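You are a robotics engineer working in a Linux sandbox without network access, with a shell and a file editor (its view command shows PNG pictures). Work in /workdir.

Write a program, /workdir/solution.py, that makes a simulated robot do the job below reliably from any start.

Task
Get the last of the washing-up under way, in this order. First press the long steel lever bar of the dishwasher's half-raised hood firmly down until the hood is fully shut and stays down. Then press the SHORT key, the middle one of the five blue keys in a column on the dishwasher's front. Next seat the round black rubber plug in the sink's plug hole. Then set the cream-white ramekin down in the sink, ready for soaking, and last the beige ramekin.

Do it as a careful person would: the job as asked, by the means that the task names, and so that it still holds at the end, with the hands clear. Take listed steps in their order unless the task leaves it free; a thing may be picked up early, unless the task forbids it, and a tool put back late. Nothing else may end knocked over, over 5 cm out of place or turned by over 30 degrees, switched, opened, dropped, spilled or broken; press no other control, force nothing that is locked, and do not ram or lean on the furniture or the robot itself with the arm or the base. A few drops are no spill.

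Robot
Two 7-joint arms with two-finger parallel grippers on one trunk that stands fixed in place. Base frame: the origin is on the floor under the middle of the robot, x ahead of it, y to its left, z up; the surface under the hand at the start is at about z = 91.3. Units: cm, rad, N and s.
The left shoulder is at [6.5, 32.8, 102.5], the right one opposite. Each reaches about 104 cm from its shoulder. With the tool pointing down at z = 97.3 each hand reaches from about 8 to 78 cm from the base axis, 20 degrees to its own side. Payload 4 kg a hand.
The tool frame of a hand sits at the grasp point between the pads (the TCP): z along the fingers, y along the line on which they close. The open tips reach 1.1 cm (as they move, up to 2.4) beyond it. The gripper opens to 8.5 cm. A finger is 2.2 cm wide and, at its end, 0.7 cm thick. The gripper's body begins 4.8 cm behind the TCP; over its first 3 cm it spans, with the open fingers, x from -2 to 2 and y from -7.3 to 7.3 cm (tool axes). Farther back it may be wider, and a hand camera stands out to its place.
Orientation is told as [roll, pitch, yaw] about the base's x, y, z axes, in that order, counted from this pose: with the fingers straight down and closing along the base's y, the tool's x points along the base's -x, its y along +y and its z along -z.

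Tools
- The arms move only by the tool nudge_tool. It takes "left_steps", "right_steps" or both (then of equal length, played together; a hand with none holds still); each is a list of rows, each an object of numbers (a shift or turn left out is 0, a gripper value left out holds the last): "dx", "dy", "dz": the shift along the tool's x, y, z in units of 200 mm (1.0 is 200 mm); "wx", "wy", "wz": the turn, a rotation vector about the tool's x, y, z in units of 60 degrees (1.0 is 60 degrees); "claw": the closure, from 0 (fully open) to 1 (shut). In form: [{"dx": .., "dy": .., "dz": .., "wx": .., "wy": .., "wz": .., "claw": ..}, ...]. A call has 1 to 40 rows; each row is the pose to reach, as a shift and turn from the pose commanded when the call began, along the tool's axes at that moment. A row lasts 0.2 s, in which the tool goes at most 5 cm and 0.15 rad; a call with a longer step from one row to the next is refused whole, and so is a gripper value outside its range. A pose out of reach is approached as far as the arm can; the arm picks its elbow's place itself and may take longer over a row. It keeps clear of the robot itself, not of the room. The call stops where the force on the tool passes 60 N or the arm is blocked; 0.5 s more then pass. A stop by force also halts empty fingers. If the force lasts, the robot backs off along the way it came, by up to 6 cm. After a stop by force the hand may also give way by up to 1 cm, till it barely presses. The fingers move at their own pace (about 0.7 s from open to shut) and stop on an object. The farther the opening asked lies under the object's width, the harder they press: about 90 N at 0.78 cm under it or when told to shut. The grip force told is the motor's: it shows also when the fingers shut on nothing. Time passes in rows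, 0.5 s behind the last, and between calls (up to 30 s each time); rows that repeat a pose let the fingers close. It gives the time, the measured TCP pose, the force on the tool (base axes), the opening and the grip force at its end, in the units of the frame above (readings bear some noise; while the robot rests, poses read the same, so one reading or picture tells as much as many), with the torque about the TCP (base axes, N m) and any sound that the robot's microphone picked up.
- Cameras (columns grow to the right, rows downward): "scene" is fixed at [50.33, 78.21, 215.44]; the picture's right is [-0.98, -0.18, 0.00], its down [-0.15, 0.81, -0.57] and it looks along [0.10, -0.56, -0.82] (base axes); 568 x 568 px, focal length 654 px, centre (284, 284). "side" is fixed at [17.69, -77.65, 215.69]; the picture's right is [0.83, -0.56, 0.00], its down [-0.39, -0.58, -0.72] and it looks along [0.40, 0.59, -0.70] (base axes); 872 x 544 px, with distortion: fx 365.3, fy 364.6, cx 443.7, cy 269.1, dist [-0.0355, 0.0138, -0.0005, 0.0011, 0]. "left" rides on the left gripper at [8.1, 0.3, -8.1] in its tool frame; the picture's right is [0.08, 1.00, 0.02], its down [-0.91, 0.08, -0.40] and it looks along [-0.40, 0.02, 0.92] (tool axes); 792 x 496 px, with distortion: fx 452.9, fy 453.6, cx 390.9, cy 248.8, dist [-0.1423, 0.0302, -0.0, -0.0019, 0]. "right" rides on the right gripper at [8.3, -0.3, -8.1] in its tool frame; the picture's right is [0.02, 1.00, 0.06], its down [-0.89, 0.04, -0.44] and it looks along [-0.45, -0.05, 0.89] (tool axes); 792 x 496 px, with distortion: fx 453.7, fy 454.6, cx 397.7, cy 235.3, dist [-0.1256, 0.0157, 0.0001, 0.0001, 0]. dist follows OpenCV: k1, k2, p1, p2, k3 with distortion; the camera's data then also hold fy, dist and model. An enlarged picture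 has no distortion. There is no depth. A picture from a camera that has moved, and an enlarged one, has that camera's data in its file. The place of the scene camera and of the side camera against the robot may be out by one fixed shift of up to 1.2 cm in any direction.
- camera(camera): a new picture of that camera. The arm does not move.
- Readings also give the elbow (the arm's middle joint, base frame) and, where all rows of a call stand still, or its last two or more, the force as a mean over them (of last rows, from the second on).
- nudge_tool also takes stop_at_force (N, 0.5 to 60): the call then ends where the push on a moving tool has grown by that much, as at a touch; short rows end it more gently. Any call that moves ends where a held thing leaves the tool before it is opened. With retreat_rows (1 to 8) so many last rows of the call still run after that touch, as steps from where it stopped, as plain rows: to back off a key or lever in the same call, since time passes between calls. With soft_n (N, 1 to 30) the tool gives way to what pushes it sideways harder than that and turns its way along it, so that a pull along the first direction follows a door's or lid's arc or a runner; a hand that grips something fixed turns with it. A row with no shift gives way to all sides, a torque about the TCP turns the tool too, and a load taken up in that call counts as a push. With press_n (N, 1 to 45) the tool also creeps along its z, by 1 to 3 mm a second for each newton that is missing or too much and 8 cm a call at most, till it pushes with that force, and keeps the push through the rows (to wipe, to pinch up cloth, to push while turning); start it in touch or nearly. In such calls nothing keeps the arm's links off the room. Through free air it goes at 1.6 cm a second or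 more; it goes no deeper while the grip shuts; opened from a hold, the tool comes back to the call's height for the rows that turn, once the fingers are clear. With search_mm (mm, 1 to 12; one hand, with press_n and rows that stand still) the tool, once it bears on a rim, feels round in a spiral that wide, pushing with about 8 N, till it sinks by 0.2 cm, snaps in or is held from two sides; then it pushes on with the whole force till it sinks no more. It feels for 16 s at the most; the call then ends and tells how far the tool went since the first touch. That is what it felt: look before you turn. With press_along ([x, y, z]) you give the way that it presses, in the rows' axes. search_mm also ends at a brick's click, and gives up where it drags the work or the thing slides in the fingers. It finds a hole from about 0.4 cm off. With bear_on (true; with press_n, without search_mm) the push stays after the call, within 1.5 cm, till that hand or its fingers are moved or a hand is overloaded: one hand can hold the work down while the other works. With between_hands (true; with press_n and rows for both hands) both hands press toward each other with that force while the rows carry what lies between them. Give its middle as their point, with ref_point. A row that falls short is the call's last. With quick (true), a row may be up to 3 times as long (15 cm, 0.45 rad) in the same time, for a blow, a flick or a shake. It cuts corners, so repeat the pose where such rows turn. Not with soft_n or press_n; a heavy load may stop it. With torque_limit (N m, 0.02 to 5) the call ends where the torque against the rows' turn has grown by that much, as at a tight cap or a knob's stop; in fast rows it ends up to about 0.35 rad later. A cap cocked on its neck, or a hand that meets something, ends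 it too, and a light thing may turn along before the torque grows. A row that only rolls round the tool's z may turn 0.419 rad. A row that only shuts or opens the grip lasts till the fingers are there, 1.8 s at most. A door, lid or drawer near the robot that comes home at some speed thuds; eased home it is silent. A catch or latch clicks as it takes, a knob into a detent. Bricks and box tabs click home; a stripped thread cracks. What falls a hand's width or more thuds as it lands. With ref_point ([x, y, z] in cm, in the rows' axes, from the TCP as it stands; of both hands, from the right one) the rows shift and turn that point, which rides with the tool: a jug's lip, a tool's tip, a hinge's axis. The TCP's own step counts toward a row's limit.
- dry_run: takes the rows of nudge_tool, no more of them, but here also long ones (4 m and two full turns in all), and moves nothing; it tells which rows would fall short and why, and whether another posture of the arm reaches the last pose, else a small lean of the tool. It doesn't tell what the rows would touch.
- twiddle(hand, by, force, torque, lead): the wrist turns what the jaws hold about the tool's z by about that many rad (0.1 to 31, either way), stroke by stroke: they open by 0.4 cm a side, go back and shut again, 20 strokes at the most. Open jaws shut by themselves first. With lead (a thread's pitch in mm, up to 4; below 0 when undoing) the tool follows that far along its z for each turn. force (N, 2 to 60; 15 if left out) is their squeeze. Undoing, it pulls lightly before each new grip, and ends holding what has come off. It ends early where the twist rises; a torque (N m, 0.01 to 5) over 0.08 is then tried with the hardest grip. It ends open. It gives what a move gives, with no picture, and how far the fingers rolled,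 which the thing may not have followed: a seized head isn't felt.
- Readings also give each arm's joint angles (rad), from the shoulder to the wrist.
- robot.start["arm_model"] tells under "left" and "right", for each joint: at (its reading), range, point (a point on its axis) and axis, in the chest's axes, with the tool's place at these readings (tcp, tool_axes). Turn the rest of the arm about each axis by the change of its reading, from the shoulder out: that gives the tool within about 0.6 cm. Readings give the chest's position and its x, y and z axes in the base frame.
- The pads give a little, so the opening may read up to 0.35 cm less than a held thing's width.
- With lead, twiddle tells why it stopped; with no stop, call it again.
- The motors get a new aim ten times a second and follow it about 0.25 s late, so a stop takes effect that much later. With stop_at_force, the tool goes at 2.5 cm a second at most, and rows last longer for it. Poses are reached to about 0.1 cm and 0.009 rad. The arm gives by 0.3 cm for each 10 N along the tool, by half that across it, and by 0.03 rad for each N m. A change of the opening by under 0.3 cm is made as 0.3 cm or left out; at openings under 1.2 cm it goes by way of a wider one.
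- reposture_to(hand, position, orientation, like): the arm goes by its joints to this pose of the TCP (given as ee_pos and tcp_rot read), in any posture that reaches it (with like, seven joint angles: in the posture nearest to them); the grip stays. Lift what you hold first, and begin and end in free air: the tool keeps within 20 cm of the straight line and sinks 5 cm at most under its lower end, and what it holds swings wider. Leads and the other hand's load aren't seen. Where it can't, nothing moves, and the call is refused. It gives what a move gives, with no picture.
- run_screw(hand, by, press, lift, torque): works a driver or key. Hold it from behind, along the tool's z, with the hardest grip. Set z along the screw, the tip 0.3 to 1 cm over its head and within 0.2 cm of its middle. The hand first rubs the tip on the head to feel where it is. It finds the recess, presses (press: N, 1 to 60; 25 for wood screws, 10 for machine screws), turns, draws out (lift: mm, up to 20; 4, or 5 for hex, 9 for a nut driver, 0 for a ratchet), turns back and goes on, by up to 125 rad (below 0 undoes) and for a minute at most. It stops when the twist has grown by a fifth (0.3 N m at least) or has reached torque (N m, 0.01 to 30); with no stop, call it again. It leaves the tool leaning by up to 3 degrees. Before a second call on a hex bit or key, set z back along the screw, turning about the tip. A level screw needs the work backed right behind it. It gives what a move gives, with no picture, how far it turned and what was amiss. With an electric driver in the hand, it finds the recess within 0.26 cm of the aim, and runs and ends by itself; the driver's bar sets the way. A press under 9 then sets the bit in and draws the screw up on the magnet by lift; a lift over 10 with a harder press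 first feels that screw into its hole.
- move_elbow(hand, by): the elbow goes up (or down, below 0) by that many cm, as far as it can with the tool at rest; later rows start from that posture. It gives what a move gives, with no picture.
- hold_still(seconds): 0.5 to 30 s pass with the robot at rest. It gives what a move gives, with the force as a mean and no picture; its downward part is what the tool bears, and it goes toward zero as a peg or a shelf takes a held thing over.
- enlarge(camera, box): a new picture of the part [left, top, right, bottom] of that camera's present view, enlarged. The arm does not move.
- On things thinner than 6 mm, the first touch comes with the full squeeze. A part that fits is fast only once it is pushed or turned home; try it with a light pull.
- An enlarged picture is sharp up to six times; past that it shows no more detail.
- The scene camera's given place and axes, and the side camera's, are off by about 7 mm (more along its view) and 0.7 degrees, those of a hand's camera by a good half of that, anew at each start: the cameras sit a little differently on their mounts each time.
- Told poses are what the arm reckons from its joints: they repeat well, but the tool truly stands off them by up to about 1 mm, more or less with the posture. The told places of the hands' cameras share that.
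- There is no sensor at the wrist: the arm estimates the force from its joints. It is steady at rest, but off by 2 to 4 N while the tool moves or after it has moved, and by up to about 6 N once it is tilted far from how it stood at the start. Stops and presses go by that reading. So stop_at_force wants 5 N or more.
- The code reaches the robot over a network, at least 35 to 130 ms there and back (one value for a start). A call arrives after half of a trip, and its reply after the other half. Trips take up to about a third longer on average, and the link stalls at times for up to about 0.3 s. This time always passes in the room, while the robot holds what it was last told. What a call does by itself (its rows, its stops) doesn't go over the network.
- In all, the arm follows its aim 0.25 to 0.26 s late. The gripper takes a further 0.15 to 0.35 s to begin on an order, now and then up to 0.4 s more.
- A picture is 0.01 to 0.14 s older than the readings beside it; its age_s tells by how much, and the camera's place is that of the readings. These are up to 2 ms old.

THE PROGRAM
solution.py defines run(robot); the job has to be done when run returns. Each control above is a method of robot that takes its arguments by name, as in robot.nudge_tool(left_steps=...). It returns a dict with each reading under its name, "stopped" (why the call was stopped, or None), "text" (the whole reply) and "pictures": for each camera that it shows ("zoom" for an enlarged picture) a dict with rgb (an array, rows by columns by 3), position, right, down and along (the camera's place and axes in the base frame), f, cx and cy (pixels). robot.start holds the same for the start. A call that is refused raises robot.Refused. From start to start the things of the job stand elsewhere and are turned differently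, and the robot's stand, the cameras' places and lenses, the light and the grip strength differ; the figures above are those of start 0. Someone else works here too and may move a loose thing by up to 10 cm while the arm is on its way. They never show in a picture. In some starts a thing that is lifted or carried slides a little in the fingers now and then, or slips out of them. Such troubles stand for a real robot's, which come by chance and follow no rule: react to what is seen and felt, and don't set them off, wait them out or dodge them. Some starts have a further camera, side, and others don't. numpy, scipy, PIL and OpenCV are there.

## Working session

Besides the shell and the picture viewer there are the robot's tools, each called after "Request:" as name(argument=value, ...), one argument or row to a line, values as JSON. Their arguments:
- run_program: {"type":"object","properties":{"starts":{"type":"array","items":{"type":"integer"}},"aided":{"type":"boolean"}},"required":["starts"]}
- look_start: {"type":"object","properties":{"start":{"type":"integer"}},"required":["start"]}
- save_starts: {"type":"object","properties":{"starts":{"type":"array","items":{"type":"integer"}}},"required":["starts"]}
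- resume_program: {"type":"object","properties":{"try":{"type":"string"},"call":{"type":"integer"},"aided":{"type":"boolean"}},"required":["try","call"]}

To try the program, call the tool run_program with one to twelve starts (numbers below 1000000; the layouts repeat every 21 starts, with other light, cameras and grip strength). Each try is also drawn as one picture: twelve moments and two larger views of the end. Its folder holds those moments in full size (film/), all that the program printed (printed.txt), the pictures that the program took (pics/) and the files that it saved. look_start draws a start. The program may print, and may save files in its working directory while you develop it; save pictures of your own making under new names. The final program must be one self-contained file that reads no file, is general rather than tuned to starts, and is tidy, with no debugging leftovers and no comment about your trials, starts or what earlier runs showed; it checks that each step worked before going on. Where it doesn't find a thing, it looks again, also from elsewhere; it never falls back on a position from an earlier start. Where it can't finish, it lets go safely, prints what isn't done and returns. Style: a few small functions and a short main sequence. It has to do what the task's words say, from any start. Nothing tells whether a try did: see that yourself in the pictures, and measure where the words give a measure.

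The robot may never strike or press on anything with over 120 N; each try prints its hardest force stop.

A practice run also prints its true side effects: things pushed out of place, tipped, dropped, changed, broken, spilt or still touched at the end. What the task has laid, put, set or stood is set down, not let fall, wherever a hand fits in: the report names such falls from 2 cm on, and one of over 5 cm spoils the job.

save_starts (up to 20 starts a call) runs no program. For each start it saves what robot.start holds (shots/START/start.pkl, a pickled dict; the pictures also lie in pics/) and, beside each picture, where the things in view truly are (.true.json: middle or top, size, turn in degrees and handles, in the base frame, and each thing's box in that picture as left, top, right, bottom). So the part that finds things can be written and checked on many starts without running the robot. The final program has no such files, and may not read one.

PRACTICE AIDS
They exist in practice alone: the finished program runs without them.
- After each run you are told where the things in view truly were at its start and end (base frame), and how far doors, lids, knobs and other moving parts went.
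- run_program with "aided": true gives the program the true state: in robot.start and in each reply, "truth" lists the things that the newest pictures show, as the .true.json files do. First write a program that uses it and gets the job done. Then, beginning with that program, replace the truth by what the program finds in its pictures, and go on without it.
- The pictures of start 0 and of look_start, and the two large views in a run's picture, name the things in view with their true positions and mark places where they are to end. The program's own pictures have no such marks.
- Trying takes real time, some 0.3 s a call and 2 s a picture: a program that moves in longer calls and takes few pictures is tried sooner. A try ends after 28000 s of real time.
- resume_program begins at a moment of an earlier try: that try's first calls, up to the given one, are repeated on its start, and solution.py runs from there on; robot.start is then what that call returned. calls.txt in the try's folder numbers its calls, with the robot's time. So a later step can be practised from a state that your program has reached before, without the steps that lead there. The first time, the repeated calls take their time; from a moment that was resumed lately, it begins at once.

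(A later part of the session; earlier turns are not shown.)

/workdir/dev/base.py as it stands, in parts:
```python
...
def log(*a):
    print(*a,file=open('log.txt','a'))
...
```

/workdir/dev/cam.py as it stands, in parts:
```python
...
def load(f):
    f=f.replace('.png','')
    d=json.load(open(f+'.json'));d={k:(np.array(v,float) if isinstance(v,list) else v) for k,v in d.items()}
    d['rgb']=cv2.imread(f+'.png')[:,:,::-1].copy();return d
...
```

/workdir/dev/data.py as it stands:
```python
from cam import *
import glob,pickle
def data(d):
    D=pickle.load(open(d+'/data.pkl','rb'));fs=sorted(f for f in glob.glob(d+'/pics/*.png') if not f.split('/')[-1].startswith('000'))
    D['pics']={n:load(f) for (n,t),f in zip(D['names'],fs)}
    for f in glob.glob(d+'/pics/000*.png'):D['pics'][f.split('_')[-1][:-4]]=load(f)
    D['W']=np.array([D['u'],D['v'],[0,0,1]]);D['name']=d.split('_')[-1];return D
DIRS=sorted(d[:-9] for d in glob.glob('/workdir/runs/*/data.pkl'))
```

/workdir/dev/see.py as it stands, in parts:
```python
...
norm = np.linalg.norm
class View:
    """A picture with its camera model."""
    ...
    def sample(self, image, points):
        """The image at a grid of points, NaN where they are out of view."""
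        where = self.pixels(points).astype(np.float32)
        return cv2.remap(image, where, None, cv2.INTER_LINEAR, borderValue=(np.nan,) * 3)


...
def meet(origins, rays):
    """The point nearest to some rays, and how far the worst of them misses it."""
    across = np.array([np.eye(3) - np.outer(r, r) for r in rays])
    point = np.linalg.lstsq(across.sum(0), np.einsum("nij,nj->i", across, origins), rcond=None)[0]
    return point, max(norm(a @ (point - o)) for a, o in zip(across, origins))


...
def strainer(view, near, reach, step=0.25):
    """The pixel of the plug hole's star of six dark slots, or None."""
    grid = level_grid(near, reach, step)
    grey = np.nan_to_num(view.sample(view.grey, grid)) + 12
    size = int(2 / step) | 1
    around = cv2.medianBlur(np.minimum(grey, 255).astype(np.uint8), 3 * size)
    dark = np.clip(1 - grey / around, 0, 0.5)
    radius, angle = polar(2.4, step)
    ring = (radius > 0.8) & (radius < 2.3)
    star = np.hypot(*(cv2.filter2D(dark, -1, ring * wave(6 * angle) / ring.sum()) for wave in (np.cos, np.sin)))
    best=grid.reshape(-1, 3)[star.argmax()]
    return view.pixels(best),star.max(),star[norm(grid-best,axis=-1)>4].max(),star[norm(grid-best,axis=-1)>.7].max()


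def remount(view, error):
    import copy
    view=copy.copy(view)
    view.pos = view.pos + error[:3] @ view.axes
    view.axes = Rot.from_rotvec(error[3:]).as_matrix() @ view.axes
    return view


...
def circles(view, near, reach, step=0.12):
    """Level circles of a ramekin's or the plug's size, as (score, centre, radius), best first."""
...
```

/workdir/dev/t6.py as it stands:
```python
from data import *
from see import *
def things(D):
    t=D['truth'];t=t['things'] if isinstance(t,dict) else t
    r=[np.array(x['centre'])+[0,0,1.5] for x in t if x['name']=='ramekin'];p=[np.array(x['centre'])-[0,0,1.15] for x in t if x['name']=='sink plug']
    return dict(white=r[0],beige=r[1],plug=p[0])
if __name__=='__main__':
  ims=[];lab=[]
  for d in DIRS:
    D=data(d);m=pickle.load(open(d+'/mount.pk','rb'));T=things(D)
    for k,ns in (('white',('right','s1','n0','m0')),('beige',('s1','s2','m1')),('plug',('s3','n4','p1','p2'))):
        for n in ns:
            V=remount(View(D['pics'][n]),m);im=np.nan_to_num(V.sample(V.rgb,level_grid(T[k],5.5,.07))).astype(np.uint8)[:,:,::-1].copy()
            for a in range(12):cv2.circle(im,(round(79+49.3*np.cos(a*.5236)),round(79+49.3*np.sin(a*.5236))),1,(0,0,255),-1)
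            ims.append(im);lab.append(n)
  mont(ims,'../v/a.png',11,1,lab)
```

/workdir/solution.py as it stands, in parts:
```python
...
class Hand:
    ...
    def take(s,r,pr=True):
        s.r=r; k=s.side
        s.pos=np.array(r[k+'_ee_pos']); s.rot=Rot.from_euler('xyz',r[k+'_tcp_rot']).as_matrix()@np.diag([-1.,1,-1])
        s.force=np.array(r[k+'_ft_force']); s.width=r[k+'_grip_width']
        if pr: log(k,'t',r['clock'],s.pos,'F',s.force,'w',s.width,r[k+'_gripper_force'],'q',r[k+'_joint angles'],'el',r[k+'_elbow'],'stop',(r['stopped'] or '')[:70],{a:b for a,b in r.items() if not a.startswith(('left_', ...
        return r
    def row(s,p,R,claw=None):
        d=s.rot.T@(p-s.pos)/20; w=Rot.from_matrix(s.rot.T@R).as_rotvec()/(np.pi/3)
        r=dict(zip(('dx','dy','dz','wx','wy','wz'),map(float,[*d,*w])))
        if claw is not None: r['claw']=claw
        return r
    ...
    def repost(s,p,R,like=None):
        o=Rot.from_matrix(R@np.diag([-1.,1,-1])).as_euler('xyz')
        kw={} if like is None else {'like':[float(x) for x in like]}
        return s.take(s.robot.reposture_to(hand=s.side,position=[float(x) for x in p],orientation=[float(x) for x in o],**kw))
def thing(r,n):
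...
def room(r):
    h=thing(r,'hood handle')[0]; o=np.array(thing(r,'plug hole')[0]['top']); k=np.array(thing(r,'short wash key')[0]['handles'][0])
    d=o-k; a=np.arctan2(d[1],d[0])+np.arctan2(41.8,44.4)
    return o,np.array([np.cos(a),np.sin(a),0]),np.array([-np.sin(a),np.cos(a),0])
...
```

```bash
cd /workdir/dev && cat > t8.py <<'E'
from data import *
from see import *
def lever_bar(views, near, reach):
    x, z, radius = np.meshgrid(near[0] + np.arange(-10, 10, 0.1), near[2] + np.arange(-reach, reach, 0.1), np.arange(1.05, 1.6, 0.1))
    pitch, sideways = np.meshgrid(np.radians(np.arange(-85, 85, 0.1)), np.linspace(-0.3, 0.35, 120))
    edges = []
    for view in views:
        fan = view.pos + np.stack([np.cos(pitch), sideways, np.sin(pitch)], -1)
        slope = abs(np.nan_to_num(ndimage.gaussian_filter(view.sample(view.grey, fan), 2, order=(0, 1))))
        profile = (slope / (slope + 1)).mean(axis=0)
        bearing = np.arctan2(z - view.pos[2], x - view.pos[0])
        half = radius / np.hypot(z - view.pos[2], x - view.pos[0])
        edges += [np.interp(bearing + side * half, pitch[0], profile) for side in (-1, 1)]
    score = np.exp(np.log(np.array(edges) + 0.02).mean(axis=0))
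    best = score.argmax()
    far=np.hypot(x-x.flat[best],z-z.flat[best])>2
    return np.array([x.flat[best], near[1], z.flat[best]]),np.array([radius.flat[best],score.max(),score[far].max()]),np.array([e.flat[best] for e in edges])
for d in DIRS:
    D=data(d);Vs=[]
    for n in('b1','b2','b3','b4'):
        V=View(D['pics'][n]);V.pos=D['W']@(V.pos-D['o']);V.axes=V.axes@D['W'].T;Vs.append(V)
    print(D['name'],*lever_bar(Vs[:3],np.array([-57,50,85]),30))
E
python3 t8.py; cat > t7.py <<'E'
from t6 import *
import time,warnings;warnings.simplefilter('ignore')
for d in DIRS:
    D=data(d);m=pickle.load(open(d+'/mount.pk','rb'));T=things(D);out=[]
    for k,ns in (('white',('s1','m0')),('beige',('s2','m1')),('plug',('s3','n4','p1','p2'))):
        for n in ns:
            V=remount(View(D['pics'][n]),m);C=circles(V,T[k],12);s,c,r=C[0]
            out.append('%s %.2f/%.2f e%.2f'%(n,s,C[1][0],norm(c-T[k])))
    print(*out,sep=' | ')
E
python3 t7.py
```

```text
start21 [-58.7  50.   90.3] [1.15 0.84 0.65] [0.71 0.69 0.95 0.78 0.91 0.87]
start22 [-59.8  50.   90.3] [1.15 0.86 0.69] [0.83 0.83 0.96 0.61 0.93 0.91]
start29 [-59.5  50.   90.6] [1.15 0.83 0.58] [0.72 0.68 0.87 0.76 0.94 0.92]
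start31 [-59.2  50.   90.3] [1.15 0.92 0.69] [0.93 0.92 0.95 0.85 0.86 0.91]
start34 [-59.9  50.   90.7] [1.15 0.93 0.71] [0.92 0.91 0.95 0.85 0.93 0.92]
start36 [-59.6  50.   90.3] [1.15 0.86 0.67] [0.75 0.72 0.95 0.85 0.92 0.86]
s1 0.84/0.82 e0.00 | m0 0.84/0.41 e0.27 | s2 0.84/0.44 e0.17 | m1 0.88/0.48 e0.17 | s3 0.75/0.38 e0.00 | n4 0.85/0.40 e0.12 | p1 0.93/0.42 e0.00 | p2 0.94/0.44 e0.00
s1 0.85/0.83 e13.61 | m0 0.88/0.42 e0.17 | s2 0.89/0.84 e14.06 | m1 0.89/0.64 e0.17 | s3 0.71/0.43 e0.27 | n4 0.76/0.38 e0.34 | p1 0.93/0.42 e0.36 | p2 0.95/0.46 e0.27
s1 0.92/0.35 e0.12 | m0 0.83/0.41 e0.24 | s2 0.87/0.67 e0.27 | m1 0.89/0.44 e0.17 | s3 0.80/0.74 e0.00 | n4 0.92/0.69 e0.00 | p1 0.91/0.41 e0.00 | p2 0.94/0.37 e0.12
s1 0.86/0.85 e12.33 | m0 0.87/0.42 e0.27 | s2 0.87/0.84 e12.23 | m1 0.87/0.69 e0.17 | s3 0.74/0.38 e0.49 | n4 0.66/0.35 e0.38 | p1 0.70/0.51 e0.27 | p2 0.59/0.53 e0.12
s1 0.89/0.87 e0.12 | m0 0.89/0.41 e0.17 | s2 0.89/0.31 e0.12 | m1 0.90/0.85 e0.12 | s3 0.70/0.40 e0.12 | n4 0.76/0.42 e0.12 | p1 0.81/0.42 e0.27 | p2 0.86/0.47 e0.17
s1 0.91/0.54 e0.00 | m0 0.83/0.41 e0.12 | s2 0.88/0.72 e0.00 | m1 0.90/0.33 e0.24 | s3 0.86/0.30 e0.12 | n4 0.70/0.35 e0.00 | p1 0.81/0.52 e0.00 | p2 0.79/0.33 e0.00
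```

```bash
cd /workdir && cat > dev/main.py <<'E'
"""Shut the dishwasher's hood, press its SHORT key, plug the sink and set two ramekins in it.

Places are in cm in the room frame: the base frame, turned about z so that x points at the wall.
"""
import copy
from collections import namedtuple
from itertools import combinations, product

import cv2
import numpy as np
from numpy.linalg import norm
from scipy import ndimage, optimize, signal
from scipy.spatial.transform import Rotation as Rot

AHEAD, LEFT, UP = np.eye(3)
TOOL_DOWN = np.diag([-1.0, 1.0, -1.0])
SHUT_TIPS = 2.3  # how far the shut fingers reach beyond the TCP
WRIST = 31.0  # how far the wrist lies behind the TCP
HAND_CORNERS = np.array([(10.5, 0, -8), (0, 7.3, -6), (0, -7.3, -6)])  # camera and knuckles, tool axes
MOUNT_PLAY = np.array([0.35, 0.35, 0.6, 0.006, 0.006, 0.006])  # of a hand camera, cm and rad
ELBOW_OUT = [1.4, -1.65, 2.45, 2.2, -1.1, 0.5, 1.7]  # left arm, hand level
ELBOW_UP = [0.0, 0.2, 0.0, 1.5, 0.0, 1.1, 0.0]  # right arm, reaching down

BASIN = np.array([19.0, 22.0])  # half the room that the basin leaves round the plug hole
WRIST_LANE = np.array([-4.0, -12.0])  # from the plug hole: clear of rim, cloth and spout
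LAY_BYS = [(25, -22, 0), (25.5, -18, 0), (22, -27, 0), (16, -28, 0)]  # counter round the basin's far corner

# edge: height of its round outline; hold: height of the grip; depth: of the grip, beyond the TCP
Thing = namedtuple("Thing", "name edge hold depth claw widths score")
PLUG = Thing("plug", 0.3, 2.3, 1.6, 0.5, (1.4, 2.9), 0.5)
WHITE = Thing("cream-white ramekin", 3.0, 2.45, 0.0, 0.0, (5.5, 8.0), 0.63)
BEIGE = WHITE._replace(name="beige ramekin")
Sight = namedtuple("Sight", "thing score centre radius eye")


class Trouble(Exception):
    """A step cannot be done."""


# ---------------------------------------------------------------- geometry

def unit(v):
    return v / norm(v, axis=-1, keepdims=True)


def aim(heading, tilt, roll=180):
    """Tool axes, in degrees: tilted from straight down towards a heading; at roll 180 the camera is on top."""
    return Rot.from_euler("zyz", [roll, -tilt, heading], degrees=True).as_matrix() @ TOOL_DOWN


def level_grid(centre, reach, step):
    ticks = np.arange(-round(reach / step), round(reach / step) + 1) * step
    x, y = np.meshgrid(ticks, ticks)
    return centre + np.stack([x, y, 0 * x], -1)


def polar_grid(reach, step):
    grid = level_grid(0, reach, step)
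    return norm(grid, axis=-1), np.arctan2(grid[..., 1], grid[..., 0])


def level_ring(radius, count):
    turn = np.arange(count) * 2 * np.pi / count
    return radius * np.stack([np.cos(turn), np.sin(turn), 0 * turn], -1)


def meet(eyes, rays):
    """The point nearest to some rays, and how far the worst of them misses it."""
    across = np.array([np.eye(3) - np.outer(ray, ray) for ray in rays])
    point = np.linalg.lstsq(across.sum(0), np.einsum("nij,nj->i", across, eyes), rcond=None)[0]
    return point, max(norm(a @ (point - eye)) for a, eye in zip(across, eyes))


# ---------------------------------------------------------------- cameras and arms

class View:
    """A picture with its camera's model."""

    def __init__(self, picture, room):
        self.rgb = np.asarray(picture["rgb"], np.float32)
        self.grey = self.rgb.mean(axis=2)
        self.rgb = self.rgb / np.median((self.rgb + 1) / (self.grey[..., None] + 1), axis=(0, 1))
        self.eye = room @ picture["position"]
        self.axes = np.array([picture["right"], picture["down"], picture["along"]]) @ room.T
        self.focal = np.array([picture["f"], picture.get("fy", picture["f"])])
        self.centre = np.array([picture["cx"], picture["cy"]])
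        self.dist = np.array(picture.get("dist", np.zeros(5)), float)

    def remounted(self, mount):
        """This view, with the camera shifted and turned on its bracket."""
        view = copy.copy(self)
        view.eye = self.eye + mount[:3] @ self.axes
        view.axes = Rot.from_rotvec(mount[3:]).as_matrix() @ self.axes
        return view

    def pixels(self, points):
        local = (points - self.eye) @ self.axes.T
        x, y = (local[..., i] / np.maximum(local[..., 2], 0.01) for i in (0, 1))
        k1, k2, p1, p2 = self.dist[:4]
        r2 = x * x + y * y
        gain = 1 + k1 * r2 + k2 * r2 * r2 + 2 * (p1 * y + p2 * x)
        bent = np.stack([x * gain + p2 * r2, y * gain + p1 * r2], -1)
        return np.where(r2[..., None] < 2.5, bent * self.focal + self.centre, -9)

    def rays(self, pixels):
        flat = ((np.asarray(pixels, float) - self.centre) / self.focal).reshape(-1, 1, 2)
        flat = cv2.undistortPoints(flat, np.eye(3), self.dist)[:, 0]
        return unit(np.c_[flat, np.ones(len(flat))] @ self.axes).squeeze()

    def sample(self, image, points):
        """The image at a grid of points, NaN where they are out of view."""
        where = self.pixels(points).astype(np.float32)
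        return cv2.remap(image, where, None, cv2.INTER_LINEAR, borderValue=(np.nan,) * 3)


class Hand:
    """One arm with its gripper and camera."""

    def __init__(self, robot, side, room):
        self.robot, self.side, self.room = robot, side, room
        self.shoulder = room @ (6.5, 32.8 if side == "left" else -32.8, 102.5)
        self.mount = np.zeros(6)
        self.read(robot.start)

    def read(self, reply):
        self.pos = self.room @ reply[self.side + "_ee_pos"]
        self.rot = self.room @ Rot.from_euler("xyz", reply[self.side + "_tcp_rot"]).as_matrix() @ TOOL_DOWN
        self.width = reply[self.side + "_grip_width"]
        return reply

    def play(self, rows, **options):
        return self.read(self.robot.nudge_tool(**{self.side + "_steps": rows}, **options))

    def move(self, pos, rot=None, step=3.5, **options):
        """Go straight to a pose, by step cm a row."""
        shift = self.rot.T @ (pos - self.pos)
        turn = np.zeros(3) if rot is None else Rot.from_matrix(self.rot.T @ rot).as_rotvec()
        count = min(40, int(max(norm(shift) / step, norm(turn) / 0.12)) + 1)
        whole = np.r_[shift / 20, turn / np.radians(60)]
        keys = ("dx", "dy", "dz", "wx", "wy", "wz")
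        return self.play([dict(zip(keys, (whole * (k + 1) / count).tolist())) for k in range(count)], **options)

    def back_off(self, by):
        self.move(self.pos - by * self.rot[:, 2], step=1.5)

    def grip(self, claw):
        self.play([{"claw": claw}] * 2)

    def reposture(self, pos, rot, like):
        angles = Rot.from_matrix(self.room.T @ rot @ TOOL_DOWN).as_euler("xyz")
        self.read(self.robot.reposture_to(hand=self.side, position=(self.room.T @ pos).tolist(),
                                          orientation=angles.tolist(), like=like))

    def raise_elbow(self):
        self.read(self.robot.move_elbow(hand=self.side, by=30))

    def look(self):
        self.read(self.robot.hold_still(seconds=0.5))
        return View(self.robot.camera(camera=self.side)["pictures"][self.side], self.room).remounted(self.mount)

    def tour(self, origin, poses):
        """Yield a view from each of some poses (offset from the origin, tool axes)."""
        for offset, rot in poses:
            self.move(origin + offset, rot)
            yield self.look()


# ---------------------------------------------------------------- seeing

def room_axes(pictures):
    """The turn from the base frame to the room frame, voted by the level edges in the pictures."""
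    yaws = np.radians(np.arange(-90, 0, 0.1))
    votes = np.zeros_like(yaws)
    for picture in pictures.values():
        view = View(picture, np.eye(3))
        lines = cv2.createLineSegmentDetector().detect(view.grey.astype(np.uint8))[0][:, 0]
        normal = np.cross(view.rays(lines[:, :2]), view.rays(lines[:, 2:]))
        weight = norm(normal[:, :2], axis=1) * (abs(unit(normal)[:, 2]) > 0.05)
        askew = np.sin(2 * (yaws[:, None] - np.arctan2(normal[:, 1], normal[:, 0])))
        votes += np.exp(-(askew / 0.06) ** 2) @ weight
    return Rot.from_euler("z", -yaws[votes.argmax()]).as_matrix()


def middle_key(view):
    """The pixel of the middle one of five blue keys with white outlines, or None."""
    red, blue = view.rgb[..., 0], view.rgb[..., 2]
    is_blue = blue > 1.35 * red + 8
    for margin in (0, 8, -8, 20, 35):
        light = (red > cv2.GaussianBlur(red, None, 3) + margin).astype(np.uint8)
        keys = []
        for outline in cv2.findContours(light, cv2.RETR_LIST, cv2.CHAIN_APPROX_SIMPLE)[0]:
            area = cv2.contourArea(outline, oriented=True)
            centre, sides, _ = cv2.minAreaRect(outline)
            x, y, w, h = cv2.boundingRect(outline)
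            oblong = area > max(150, 0.6 * np.prod(sides)) and 1.3 < max(sides) / min(sides) < 3.5
            if oblong and is_blue[y:y + h, x:x + w].mean() > 0.4:
                keys.append([*centre, max(sides)])
        keys = np.reshape(keys, (-1, 3))
        for key in keys:
            column = keys[(abs(keys[:, 2] / key[2] - 1) < 0.25) & (norm(keys - key, axis=1) < 3.3 * key[2])]
            if len(column) == 5 and norm(column.mean(0) - key) < 0.25 * key[2]:
                return key[:2]
    return None


def plug_hole(view, near):
    """The pixel of the plug hole's star of six dark slots, or None."""
    for reach, step in ((35, 0.25), (5, 0.05)):
        grid = level_grid(near, reach, step)
        grey = np.minimum(np.nan_to_num(view.sample(view.grey, grid)) + 12, 255)
        dark = np.clip(1 - grey / cv2.medianBlur(grey.astype(np.uint8), int(6.5 / step) | 1), 0, 0.5)
        radius, angle = polar_grid(2.4, step)
        slots = (radius > 0.8) & (radius < 2.3)
        star = abs(signal.fftconvolve(dark, slots * np.exp(6j * angle) / slots.sum(), "same"))
        if star.max() < 0.07:
            return None
        near = grid.reshape(-1, 3)[star.argmax()]
    return view.pixels(near)


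def fix(name, views, finder, enough=None):
    """Place a fixed mark from the views that show it; gives also how the camera sits on its bracket."""
    seen = []
    for view in views:
        pixel = finder(view)
        if pixel is not None:
            seen.append((view, pixel))
        if len(seen) == enough:
            break
    if len(seen) < 2:
        raise Trouble(f"the {name} was not found")

    def misses(x):
        moved = [(view.remounted(x[3:] * MOUNT_PLAY), pixel) for view, pixel in seen]
        gaps = [np.cross(view.rays(pixel), x[:3] - view.eye) for view, pixel in moved]
        return np.r_[np.ravel(gaps) / 0.05, x[3:]]

    rough = meet([view.eye for view, _ in seen], [view.rays(pixel) for view, pixel in seen])[0]
    best = optimize.least_squares(misses, np.r_[rough, np.zeros(6)], loss="soft_l1", f_scale=2).x
    return best[:3], best[3:] * MOUNT_PLAY


def lever_bar(views, near, reach):
    """The axis of a level bar whose two edges show in all the views, within reach (x, z) of near; or None."""
    x, z, radius = np.meshgrid(near[0] + np.arange(-reach[0], reach[0], 0.1),
                               near[2] + np.arange(-reach[1], reach[1], 0.1), np.arange(1.0, 1.5, 0.07))
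    pitch, sideways = np.meshgrid(np.radians(np.arange(-85, 85, 0.1)), np.linspace(-0.3, 0.35, 120))
    score = 0
    for view in views:
        fan = view.eye + np.stack([np.cos(pitch), sideways, np.sin(pitch)], -1)
        slope = abs(np.nan_to_num(ndimage.gaussian_filter(view.sample(view.grey, fan), 2, order=(0, 1))))
        edges = np.log((slope / (slope + 1)).mean(axis=0) + 0.02)
        sight = (x - view.eye[0]) + 1j * (z - view.eye[2])
        for side in (-1, 1):
            score = score + np.interp(np.angle(sight) + side * radius / abs(sight), pitch[0], edges)
    if np.exp(score.max() / (2 * len(views))) < 0.5:
        return None
    return np.array([x.flat[score.argmax()], near[1], z.flat[score.argmax()]])


def thing_by_colour(view, centre, radius):
    rings = view.sample(view.rgb, centre + np.multiply.outer([0.75, 1.25], level_ring(radius, 60)))
    if np.isnan(rings).mean() > 0.25:
        return None
    inside, outside = np.nanmedian(rings, axis=1)
    brightness = inside.mean() / np.median(view.grey)
    if brightness > 0.9 and inside[0] > 1.21 * inside[2]:
        return BEIGE
    if brightness > 1.15 and inside.mean() > 80:
        return WHITE
    return PLUG if inside.mean() < 0.85 * outside.mean() else None


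def round_things(view, near, reach, step):
    """What shows as a circle of a plug's or a ramekin's size on the level of near, clearest first."""
    grid = level_grid(near, reach + 4, step)
    dy, dx = np.gradient(cv2.GaussianBlur(view.sample(np.log(view.grey + 10), grid), None, 0.1 / step), step)
    slope = np.nan_to_num(dx + 1j * dy)
    edges = slope ** 2 / (abs(slope) ** 2 + 0.04)
    radius, angle = polar_grid(4.6, step)
    sizes = np.arange(2.9, 4.15, 0.1)
    rings = [np.exp(-((radius - size) / 0.2) ** 2 - 2j * angle).astype(np.complex64) for size in sizes]
    scores = np.array([signal.fftconvolve(edges, ring / abs(ring).sum(), "same").real for ring in rings])
    best = scores.max(axis=0)
    peaks = (best == ndimage.maximum_filter(best, int(4 / step))) & (best > PLUG.score)
    sights = [Sight(thing_by_colour(view, centre, size), score, centre, size, view.eye)
              for score, centre, size in zip(best[peaks], grid[peaks], sizes[scores.argmax(axis=0)[peaks]])]
    return sorted((s for s in sights if s.thing and s.score > s.thing.score), key=lambda s: -s.score)


def spot(view, thing, near, reach, step=0.08):
    """Where a thing stands on the surface through near, or None."""
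    for sight in round_things(view, near + thing.edge * UP, reach, step):
        if sight.thing is thing and 3.15 < sight.radius < 4.05:
            return sight.centre - thing.edge * UP
    return None


def counter_things(views, near):
    """The counter's height, and where the things stand on it that show in two of the views."""
    for lift in (3, -3, 9):
        sights = [s for view in views for s in round_things(view, near + lift * UP, 33, 0.13)]
        feet = []
        for a, b in sorted(combinations(sights, 2), key=lambda pair: pair[0].score * pair[1].score):
            rays = unit(np.array([a.centre - a.eye, b.centre - b.eye]))
            point, miss = meet([a.eye, b.eye], rays)
            if a.thing is b.thing and miss < 0.3 and rays[0] @ rays[1] < 0.97 and norm(point - a.centre) < 8:
                feet.append((a.thing, point - a.thing.edge * UP))
        if feet:
            height = np.median([foot[2] for _, foot in feet])
            return height, {thing: np.r_[foot[:2], height] for thing, foot in feet if abs(foot[2] - height) < 1.5}
    raise Trouble("neither the plug nor a ramekin was found")


# ---------------------------------------------------------------- the dishwasher

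def find_key(hand):
    """Find the SHORT key; rolling the camera round it tells how the camera sits."""
    hand.move(hand.shoulder + hand.room @ (20.5, 15, -4.5))
    poses = [((22, 34, -26), aim(10, 80, -90)), ((23, 36, -12), aim(5, 60, -90))]
    poses += [((16, y, z), aim(10, 75, -90)) for y, z in ((44, -16), (44, -28), (24, -28), (24, -16))]
    hand.reposture(hand.shoulder + poses[0][0], poses[0][1], ELBOW_OUT)
    key = fix("SHORT key", hand.tour(hand.shoulder, poses), middle_key, enough=2)[0]
    rounds = [(24, aim(5, 70, -170)), (14, aim(0, 85, -250)), (14, aim(5, 55, -170)), (14, aim(5, 85, -90)),
              (26, aim(5, 80, -90))]
    key, hand.mount = fix("SHORT key", hand.tour(key, [(-far * rot[:, 2], rot) for far, rot in rounds]), middle_key)
    return key


def press_bar_down(hand, bar, rot):
    """Take the bar and push it down along its arc; true if it came to a hard stop."""
    hand.move(bar - 8 * rot[:, 2], rot)
    hand.move(bar - 0.5 * rot[:, 2], stop_at_force=15)
    hand.grip(1.0)
    way, home = -UP, False
    for _ in range(12):
        if home or not 1.5 < hand.width < 4:
            break
        before = hand.pos
        home = bool(hand.move(before + 10 * way, step=0.3, soft_n=8, stop_at_force=48)["stopped"])
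        way = unit(hand.pos - before - 0.01 * UP)
    home = home and hand.width > 1.5
    hand.grip(0.0)
    return home


def shut_hood(hand, key):
    hand.move(key + (-30, 12, 25), aim(15, 80, -90))
    bar = None
    for side in (12, 22):
        if bar is None:
            poses = [((-29, side, z), aim(20, tilt, -90)) for z, tilt in ((58, 108), (73, 100), (86, 90))]
            bar = lever_bar(list(hand.tour(key, poses)), key + (-13, 8, 78), (10, 32))
    for _ in range(3):
        if bar is None:
            raise Trouble("the hood's bar was not found")
        home = press_bar_down(hand, bar, aim(20, np.interp(bar[2] - key[2], (40, 80), (55, 82)), -90))
        left_at = hand.pos + 0.5 * hand.rot[:, 2]
        hand.back_off(10)
        poses = [((-12, 0, 14), aim(15, 55, -90)), ((-14, 0, 0), aim(15, 70, -90))]
        bar = lever_bar(list(hand.tour(left_at, poses)), left_at + (-3, 0, 8), (7, 14))
        if home and bar is not None and abs(bar[2] - left_at[2]) < 1.5:
            return
    raise Trouble("the hood does not stay shut")


def press_key(hand, key):
    rot = aim(5, 85, -90)
    touch = key - SHUT_TIPS * rot[:, 2]
    hand.move(key + (-18, 4, 10), aim(10, 70, -90))
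    hand.grip(1.0)
    hand.move(touch - 3 * AHEAD, rot)
    hand.move(touch - 1.5 * AHEAD, rot, stop_at_force=10)
    on_target = norm((hand.pos - touch)[1:]) < 0.4
    pushes = (hand.move(touch + 2.5 * AHEAD, step=0.12, stop_at_force=force) for force in (12, 12, 12))
    clicked = on_target and any("click" in str(push.get("heard")) for push in pushes)
    hand.back_off(6)
    hand.move(key + (-22, 6, 10), aim(10, 70, -90))
    if not clicked:
        raise Trouble("the SHORT key did not click")


# ---------------------------------------------------------------- the sink

class Sink:
    """The plug hole, the counter's height and where the loose things were last seen."""

    def __init__(self, hand):
        self.hand = hand
        start = hand.pos
        poses = [(offset, aim(25, 0, 0)) for offset in ((0, 0, 0), (10, -3, 0), (10, -13, 0), (6, 7, 0))]
        near = start + (20, 15, -50)
        hole = fix("plug hole", hand.tour(start, poses), lambda view: plug_hole(view, near), enough=2)[0]
        self.above = np.r_[hole[:2], start[2]]
        views = list(hand.tour(self.above, [((-6, -12, -10), aim(10, 5, 0)), ((8, -24, -3), aim(0, 25, 0)),
                                            ((-9, -25, 1), aim(0, 10, 0)), ((-21, -23, 3), aim(20, 2, 0))]))
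        poses = [((-12, -20, 4), aim(30, 25)), ((-6, -10, -10), aim(50, 46)), ((-3, -8, -10), aim(65, 10)),
                 ((0, -2, hole[2] + 18 - start[2]), aim(70, 28))]
        hand.reposture(self.above + poses[0][0], poses[0][1], ELBOW_UP)
        views += hand.tour(self.above, poses)
        self.hole, hand.mount = fix("plug hole", views, lambda view: plug_hole(view, hole))
        self.counter, self.places = counter_things([view.remounted(hand.mount) for view in views[1:5]],
                                                   self.above + (3, -25, -21.5))

    def in_basin(self, point):
        return point[2] < self.counter - 3

    def behind_basin(self, point):
        """Whether a place is among the tap and the pipes."""
        offset = point - self.hole
        return offset[0] > 26.5 or offset[0] > 21 and offset[1] > -17

    def others(self, thing):
        return [place for other, place in self.places.items() if other is not thing]

    def clearance(self, thing, points):
        return min((norm(point - place) for point in points for place in self.others(thing)), default=99)

    def cramp(self, place, rot):
        """How badly the hand fits into the basin at this pose."""
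        offset = place - self.hole
        beyond = abs(offset + HAND_CORNERS @ rot.T)[:, :2] - BASIN
        return norm((offset - WRIST * rot[:, 2])[:2] - WRIST_LANE) + 5 * max(0, beyond.max())

    def approach(self, thing):
        """The heading and tilt from which to take a thing."""
        place = self.places[thing]
        offset = place - self.hole
        if thing is PLUG and self.behind_basin(place):
            return np.degrees(np.arctan2(offset[1] + 21.5, 29)), np.interp(offset[1], (-21, -16), (58, 76))

        def crowding(heading):
            finger = 5 * aim(heading, 0)[:, 1]
            return 20 * max(0, 6 - self.clearance(thing, [place + finger, place - finger]))

        if self.in_basin(place):
            options = product(range(-10, 101, 10), range(0, 31, 5))
            return min(options, key=lambda o: self.cramp(place, aim(*o)) + crowding(o[0]))
        tilt = np.clip(norm((place - self.hand.shoulder)[:2]) - 33, 0, 32)
        return min((12, 35, -15, 60, -40, 85), key=crowding), tilt

    def goal(self, thing, heading, tilt):
        """Where to set a thing down, and with which heading."""
        if thing is not PLUG:
            options = product(self.hole + level_ring(11.5, 24), range(20, 81, 10))
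            return min(options, key=lambda o: self.cramp(o[0], aim(o[1], tilt))
                       + 20 * max(0, 13 - self.clearance(thing, [o[0]])))
        if tilt < 40:
            return self.hole, 70
        spots = np.r_[self.hole[:2], self.counter] + LAY_BYS
        return max(spots, key=lambda s: min(10, self.clearance(thing, [s]))), heading

    def route(self, pos, rot):
        """The poses that lead to a pose above the rim and above what stands on the counter."""
        hand = self.hand
        if norm((pos - hand.pos)[:2]) < 4 and np.trace(hand.rot.T @ rot) > 2.8:
            return [(pos, rot)]
        over = [np.r_[p[:2], max(p[2], self.counter + 8)] for p in (hand.pos, pos)]
        return [(over[0], hand.rot), (over[1], rot), (pos, rot)]

    def travel(self, pos, rot, thing=None):
        """Go to a pose with the elbow high; false if the thing in hand is lost on the way."""
        hand = self.hand
        for point, axes in self.route(pos, rot):
            far = norm(point - hand.pos) > 8
            hand.move(point, axes, step=2.5)
            if thing and not self.holds(thing):
                return False
            if far:
                hand.raise_elbow()
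        return True

    def holds(self, thing):
        return thing.widths[0] < self.hand.width < thing.widths[1]

    def search(self, thing):
        """Look over the counter and into the basin for a thing."""
        poses = [((2, -24, 0), aim(10, 35)), ((10, -22, -4), aim(10, 55)), ((-14, -24, 4), aim(20, 22)),
                 ((0, -6, -8), aim(60, 28)), ((10, -32, 2), aim(0, 40))]
        for offset, rot in poses:
            self.travel(self.above + offset, rot)
            view = self.hand.look()
            for near, reach in ((np.r_[self.hole[:2] + (3, -20), self.counter], 36), (self.hole, 22)):
                place = spot(view, thing, near, reach, 0.13)
                if place is not None and self.in_basin(place) == all(abs(place - self.hole)[:2] < BASIN):
                    return place
        raise Trouble(f"the {thing.name} was not found")

    def hover(self, thing):
        """Stand off a thing till it shows where it is expected; gives the hand's heading and tilt."""
        for _ in range(6):
            if thing not in self.places:
                self.places[thing] = self.search(thing)
            angles = self.approach(thing)
            rot = aim(*angles)
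            expected = self.places.pop(thing)
            self.travel(expected + 3 * UP - 10 * rot[:, 2], rot)
            place = spot(self.hand.look(), thing, expected, 12)
            if place is not None:
                self.places[thing] = place
                if norm(place - expected) < 1.5:
                    return angles
        raise Trouble(f"the {thing.name} could not be placed from close by")

    def take(self, thing, rot):
        """Grip a thing and lift it; true if it is in the hand."""
        hand = self.hand
        hold = self.places[thing] + thing.hold * UP - thing.depth * rot[:, 2]
        hand.grip(thing.claw)
        hand.move(hold - 5 * rot[:, 2], rot, step=2)
        hand.move(hold, rot, step=0.35, stop_at_force=9)
        if norm(hand.pos - hold) < 0.6:
            hand.grip(1.0)
            if self.holds(thing):
                hand.move(hand.pos + 5 * (UP if rot[2, 2] < -0.7 else -rot[:, 2]), step=0.8)
                return self.holds(thing)
        return False

    def set_down(self, thing, place, rot):
        """Carry the thing in hand to a place and lower it till it stands; true if it got there."""
        hand = self.hand
        hold = place + thing.hold * UP - thing.depth * rot[:, 2]
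        if not self.in_basin(place):
            hand.move(hold + 1.5 * UP, rot, step=1)
        elif not self.travel(hold + 3.5 * UP, rot, thing):
            return False
        hand.move(hold - 1.5 * UP, rot, step=0.15, stop_at_force=7)
        if thing is PLUG and self.in_basin(place):
            hand.move(hand.pos - 1.5 * UP, step=0.1, stop_at_force=25)
        return self.holds(thing)

    def put_in(self, thing):
        """Bring a thing to its place in the basin, and see that it is there."""
        goal = None
        for _ in range(8):
            heading, tilt = self.hover(thing)
            if goal is not None and norm(self.places[thing] - goal) < (0.45 if thing is PLUG else 3):
                return
            goal = None
            if self.take(thing, aim(heading, tilt)):
                place, heading = self.goal(thing, heading, tilt)
                if self.set_down(thing, place, aim(heading, tilt)):
                    self.places[thing] = place
                    goal = place if self.in_basin(place) else None
                else:
                    del self.places[thing]
            self.hand.grip(thing.claw)
            self.hand.back_off(6)
        raise Trouble(f"the {thing.name} could not be set in its place")

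    def leave(self):
        self.travel(self.above + (-10, -18, 0), aim(30, 20))


def run(robot):
    to_do = ["shut the hood", "press the SHORT key", "seat the plug",
             "set the cream-white ramekin in the sink", "set the beige ramekin in the sink"]
    room = room_axes(robot.start["pictures"])
    left, right = Hand(robot, "left", room), Hand(robot, "right", room)
    try:
        key = find_key(left)
        for step in (shut_hood, press_key):
            step(left, key)
            to_do.pop(0)
        sink = Sink(right)
        for thing in (PLUG, WHITE, BEIGE):
            sink.put_in(thing)
            to_do.pop(0)
        sink.leave()
    except (Trouble, robot.Refused) as trouble:
        print(f"Stopped: {trouble}. Not done: {'; '.join(to_do)}.")
E
cat > dev/harness.py <<'E'


# ---- development wrapper
np.set_printoptions(precision=2,suppress=True,linewidth=250)
def _log(*a): print(*a,file=open('log.txt','a'))
def _short(x):
    if isinstance(x,Thing):return x.name
    if isinstance(x,Sight):return '%s %.2f %s r%.1f'%(x.thing and x.thing.name,x.score,x.centre,x.radius)
    if isinstance(x,dict):return {_short(k):_short(v) for k,v in x.items()}
    if isinstance(x,(list,tuple)):return '('+', '.join(str(_short(y)) for y in x)+')'
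    if isinstance(x,float):return '%.2f'%x
    return str(x)
def _wrap(f):
    def g(*a,**k):
        r=f(*a,**k);_log('>>',f.__name__,*[_short(x) for x in a if isinstance(x,(str,Thing))],'->',_short(r));return r
    return g
for _n in 'fix lever_bar round_things counter_things press_bar_down middle_key plug_hole'.split():globals()[_n]=_wrap(globals()[_n])
for _n in 'search hover take set_down goal'.split():setattr(Sink,_n,_wrap(getattr(Sink,_n)))
class _Robot:
    def __init__(s,r):s.r=r;s.start=r.start;s.Refused=r.Refused;s.room=room_axes(r.start['pictures']);s.n=0;_log('room',s.room[0].tolist())
    def __getattr__(s,n):
        def f(**k):
            r=getattr(s.r,n)(**k);h=k.get('hand') or ('left' if 'left_steps' in k else 'right');s.n+=1
            if n not in('hold_still','camera'):
                ex={a[:50]:str(b)[:90] for a,b in r.items() if not a.startswith(('left_','right_','chest','stopped')) and a not in('text','pictures','truth','clock') and not(n=='move_elbow' and 'out of reach' in a)}
                _log(s.n,n[:6],h[0],r['clock'],s.room@r[h+'_ee_pos'],'F',(s.room@r[h+'_ft_force']).round(),'w',r[h+'_grip_width'],'q',np.round(r[h+'_joint angles'],1),'el',(s.room@r[h+'_elbow']).round(),'STOP '+r['stopped'][11:90] if r['stopped'] else '',ex or '')
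            elif n=='camera':_log(s.n,'camera')
            return r
        return f
_run=run
def run(robot):_run(_Robot(robot))
E
cat dev/main.py dev/harness.py > solution.py; python3 -c "import solution"
```

```text
(no output)
```

Request:
run_program(
  starts=[23,31],
)

```text
start 23: the program ran to its end; ended at 275 s after 165 calls; force stops 0; side effects: none; picture: runs/007_start23/film.png
truly, at the start (base frame, cm): hood handle middle [96.0, 35.4, 151.9], turned to 30.0 degrees (shut 0.0, open 60.0); short wash key middle [64.3, 26.6, 68.9], slid to -0.0 (shut 0.0, open 0.2); sink plug middle [56.6, -63.5, 92.6], turned -134.0 degrees; plug hole top [66.7, -34.2, 62.2], turned -134.0 degrees; ramekin middle [38.5, -46.2, 92.7], turned -134.0 degrees; sink top [66.7, -34.2, 62.2], turned -134.0 degrees; ramekin middle [47.7, -55.2, 92.7], turned -130.0 degrees; microfibre cloth middle [47.7, -18.8, 92.0], its own corners [[47.1, -6.9, 90.1], [46.6, -7.7, 91.8], [59.4, -18.7, 89.5], [58.2, -17.7, 88.1]], 46% lying open; microfibre cloth middle [58.1, -9.1, 91.8], its own corners [[54.4, 0.8, 91.3], [55.4, -0.3, 93.5], [67.6, -11.3, 90.1], [65.9, -7.9, 87.5]], 48% lying open; yellow pail middle [20.3, -65.2, 99.4], turned -18.0 degrees
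truly, at the end (base frame, cm): hood handle middle [100.4, 31.2, 125.9], turned to -0.0 degrees (shut 0.0, open 60.0); short wash key middle [64.3, 26.6, 68.9], slid to -0.0 (shut 0.0, open 0.2); sink plug middle [66.6, -34.0, 63.7], turned -78.0 degrees; plug hole top [66.7, -34.2, 62.2], turned -134.0 degrees; ramekin middle [56.8, -39.9, 63.8], turned -108.0 degrees; sink top [66.7, -34.2, 62.2], turned -134.0 degrees; ramekin middle [47.7, -55.2, 92.7], turned -130.0 degrees; stopcock stop tap middle [68.1, -75.7, 118.8], turned to 85.0 degrees (shut 0.0, open 85.0); drain key middle [64.3, 26.6, 74.1], slid to -0.0 (shut 0.0, open 0.2); long wash key middle [64.3, 26.6, 71.5], slid to -0.0 (shut 0.0, open 0.2); soap pump middle [61.6, -85.5, 111.3], slid to -0.0 (shut 0.0, open 1.3); funnel middle [42.8, -76.5, 97.8], turned 87.0 degrees; rinse key middle [64.3, 26.6, 66.3], slid to -0.0 (shut 0.0, open 0.2); power key middle [64.3, 26.6, 63.5], slid to -0.0 (shut 0.0, open 0.2); chrysanthemum head middle [71.4, 66.0, 66.4], turned -142.0 degrees; wilted leaves middle [64.0, 72.4, 65.5], turned -142.0 degrees
truly, parts that move: hood handle turns from 0 (shut) to 60 (open) degrees: 30 at the start, -0 to 30 on the way, -0 at the end; short wash key slides from 0 (shut) to 2 (open) mm: -0 at the start, -0 to 1.7 on the way, -0 at the end; drain key slides from 0 (shut) to 2 (open) mm: -0 at the start, -0 to -0 on the way, -0 at the end; long wash key slides from 0 (shut) to 2 (open) mm: -0 at the start, -0 to -0 on the way, -0 at the end; rinse key slides from 0 (shut) to 2 (open) mm: -0 at the start, -0 to -0 on the way, -0 at the end; power key slides from 0 (shut) to 2 (open) mm: -0 at the start, -0 to -0 on the way, -0 at the end; right slide block turns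 from -2 (shut) to 62 (open) degrees: 30 at the start, -0 to 30 on the way, -0 at the end; dishwasher hood slides from 0 (shut) to 495 (open) mm: 243.8 at the start, 0.3 to 243.8 on the way, 0.3 at the end
Stopped: the cream-white ramekin was not found. Not done: set the cream-white ramekin in the sink; set the beige ramekin in the sink.

start 31: the program ran to its end; ended at 242 s after 161 calls; force stops 0; side effects: none; picture: runs/007_start31/film.png
truly, at the start (base frame, cm): hood handle middle [92.3, 41.6, 151.6], turned to 30.0 degrees (shut 0.0, open 60.0); short wash key middle [60.9, 31.5, 68.6], slid to -0.0 (shut 0.0, open 0.2); sink plug middle [80.6, -60.0, 92.2], turned -3.0 degrees; plug hole top [65.7, -29.1, 61.9], turned -132.0 degrees; ramekin middle [42.3, -46.0, 92.3], turned -134.0 degrees; sink top [65.7, -29.1, 61.9], turned -132.0 degrees; ramekin middle [51.4, -54.2, 92.3], turned -132.0 degrees; microfibre cloth middle [46.1, -14.5, 91.7], its own corners [[45.0, -2.6, 89.7], [44.6, -3.4, 91.4], [57.8, -13.9, 89.2], [56.6, -13.0, 87.7]], 46% lying open; lid middle [17.7, -56.0, 103.9], turned -59.0 degrees; stain powder tub middle [17.7, -56.0, 97.8], turned -59.0 degrees; microfibre cloth middle [56.1, -4.4, 91.5], its own corners [[52.0, 5.3, 90.9], [53.1, 4.3, 93.2], [65.7, -6.2, 89.8], [63.8, -2.9, 87.2]], 48% lying open; scouring sponge middle [64.8, 6.0, 93.1]
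truly, at the end (base frame, cm): hood handle middle [96.8, 37.5, 125.5], turned to -0.0 degrees (shut 0.0, open 60.0); short wash key middle [60.9, 31.5, 68.6], slid to -0.0 (shut 0.0, open 0.2); sink plug middle [80.6, -60.0, 92.2], turned -3.0 degrees; plug hole top [65.7, -29.1, 61.9], turned -132.0 degrees; ramekin middle [42.3, -46.0, 92.3], turned -134.0 degrees; sink top [65.7, -29.1, 61.9], turned -132.0 degrees; ramekin middle [51.4, -54.2, 92.3], turned -132.0 degrees; tap lever middle [80.9, -58.9, 97.7], turned to 0.0 degrees (shut 0.0, open 40.0); drain key middle [60.9, 31.5, 73.8], slid to -0.0 (shut 0.0, open 0.2); long wash key middle [60.9, 31.5, 71.2], slid to -0.0 (shut 0.0, open 0.2); rinse key middle [60.9, 31.5, 66.0], slid to -0.0 (shut 0.0, open 0.2); stopcock stop tap middle [68.7, -70.5, 118.5], turned to 85.0 degrees (shut 0.0, open 85.0); power key middle [60.9, 31.5, 63.2], slid to -0.0 (shut 0.0, open 0.2); soap pump middle [62.6, -80.6, 111.0], slid to -0.0 (shut 0.0, open 1.3); spray tap spout middle [78.7, -48.8, 127.0], turned to 0.0 degrees (shut 0.0, open 60.0); washing-up liquid bottle middle [101.0, -29.1, 102.6], turned -150.0 degrees
truly, parts that move: hood handle turns from 0 (shut) to 60 (open) degrees: 30 at the start, -0 to 30 on the way, -0 at the end; short wash key slides from 0 (shut) to 2 (open) mm: -0 at the start, -0 to 2 on the way, -0 at the end; drain key slides from 0 (shut) to 2 (open) mm: -0 at the start, -0 to -0 on the way, -0 at the end; long wash key slides from 0 (shut) to 2 (open) mm: -0 at the start, -0 to -0 on the way, -0 at the end; rinse key slides from 0 (shut) to 2 (open) mm: -0 at the start, -0 to -0 on the way, -0 at the end; power key slides from 0 (shut) to 2 (open) mm: -0 at the start, -0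 to -0 on the way, -0 at the end; right slide block turns from -2 (shut) to 62 (open) degrees: 30 at the start, -0 to 30 on the way, -0 at the end; dishwasher hood slides from 0 (shut) to 495 (open) mm: 243.8 at the start, 0.3 to 243.8 on the way, 0.3 at the end
Stopped: the plug could not be set in its place. Not done: seat the plug; set the cream-white ramekin in the sink; set the beige ramekin in the sink.
```

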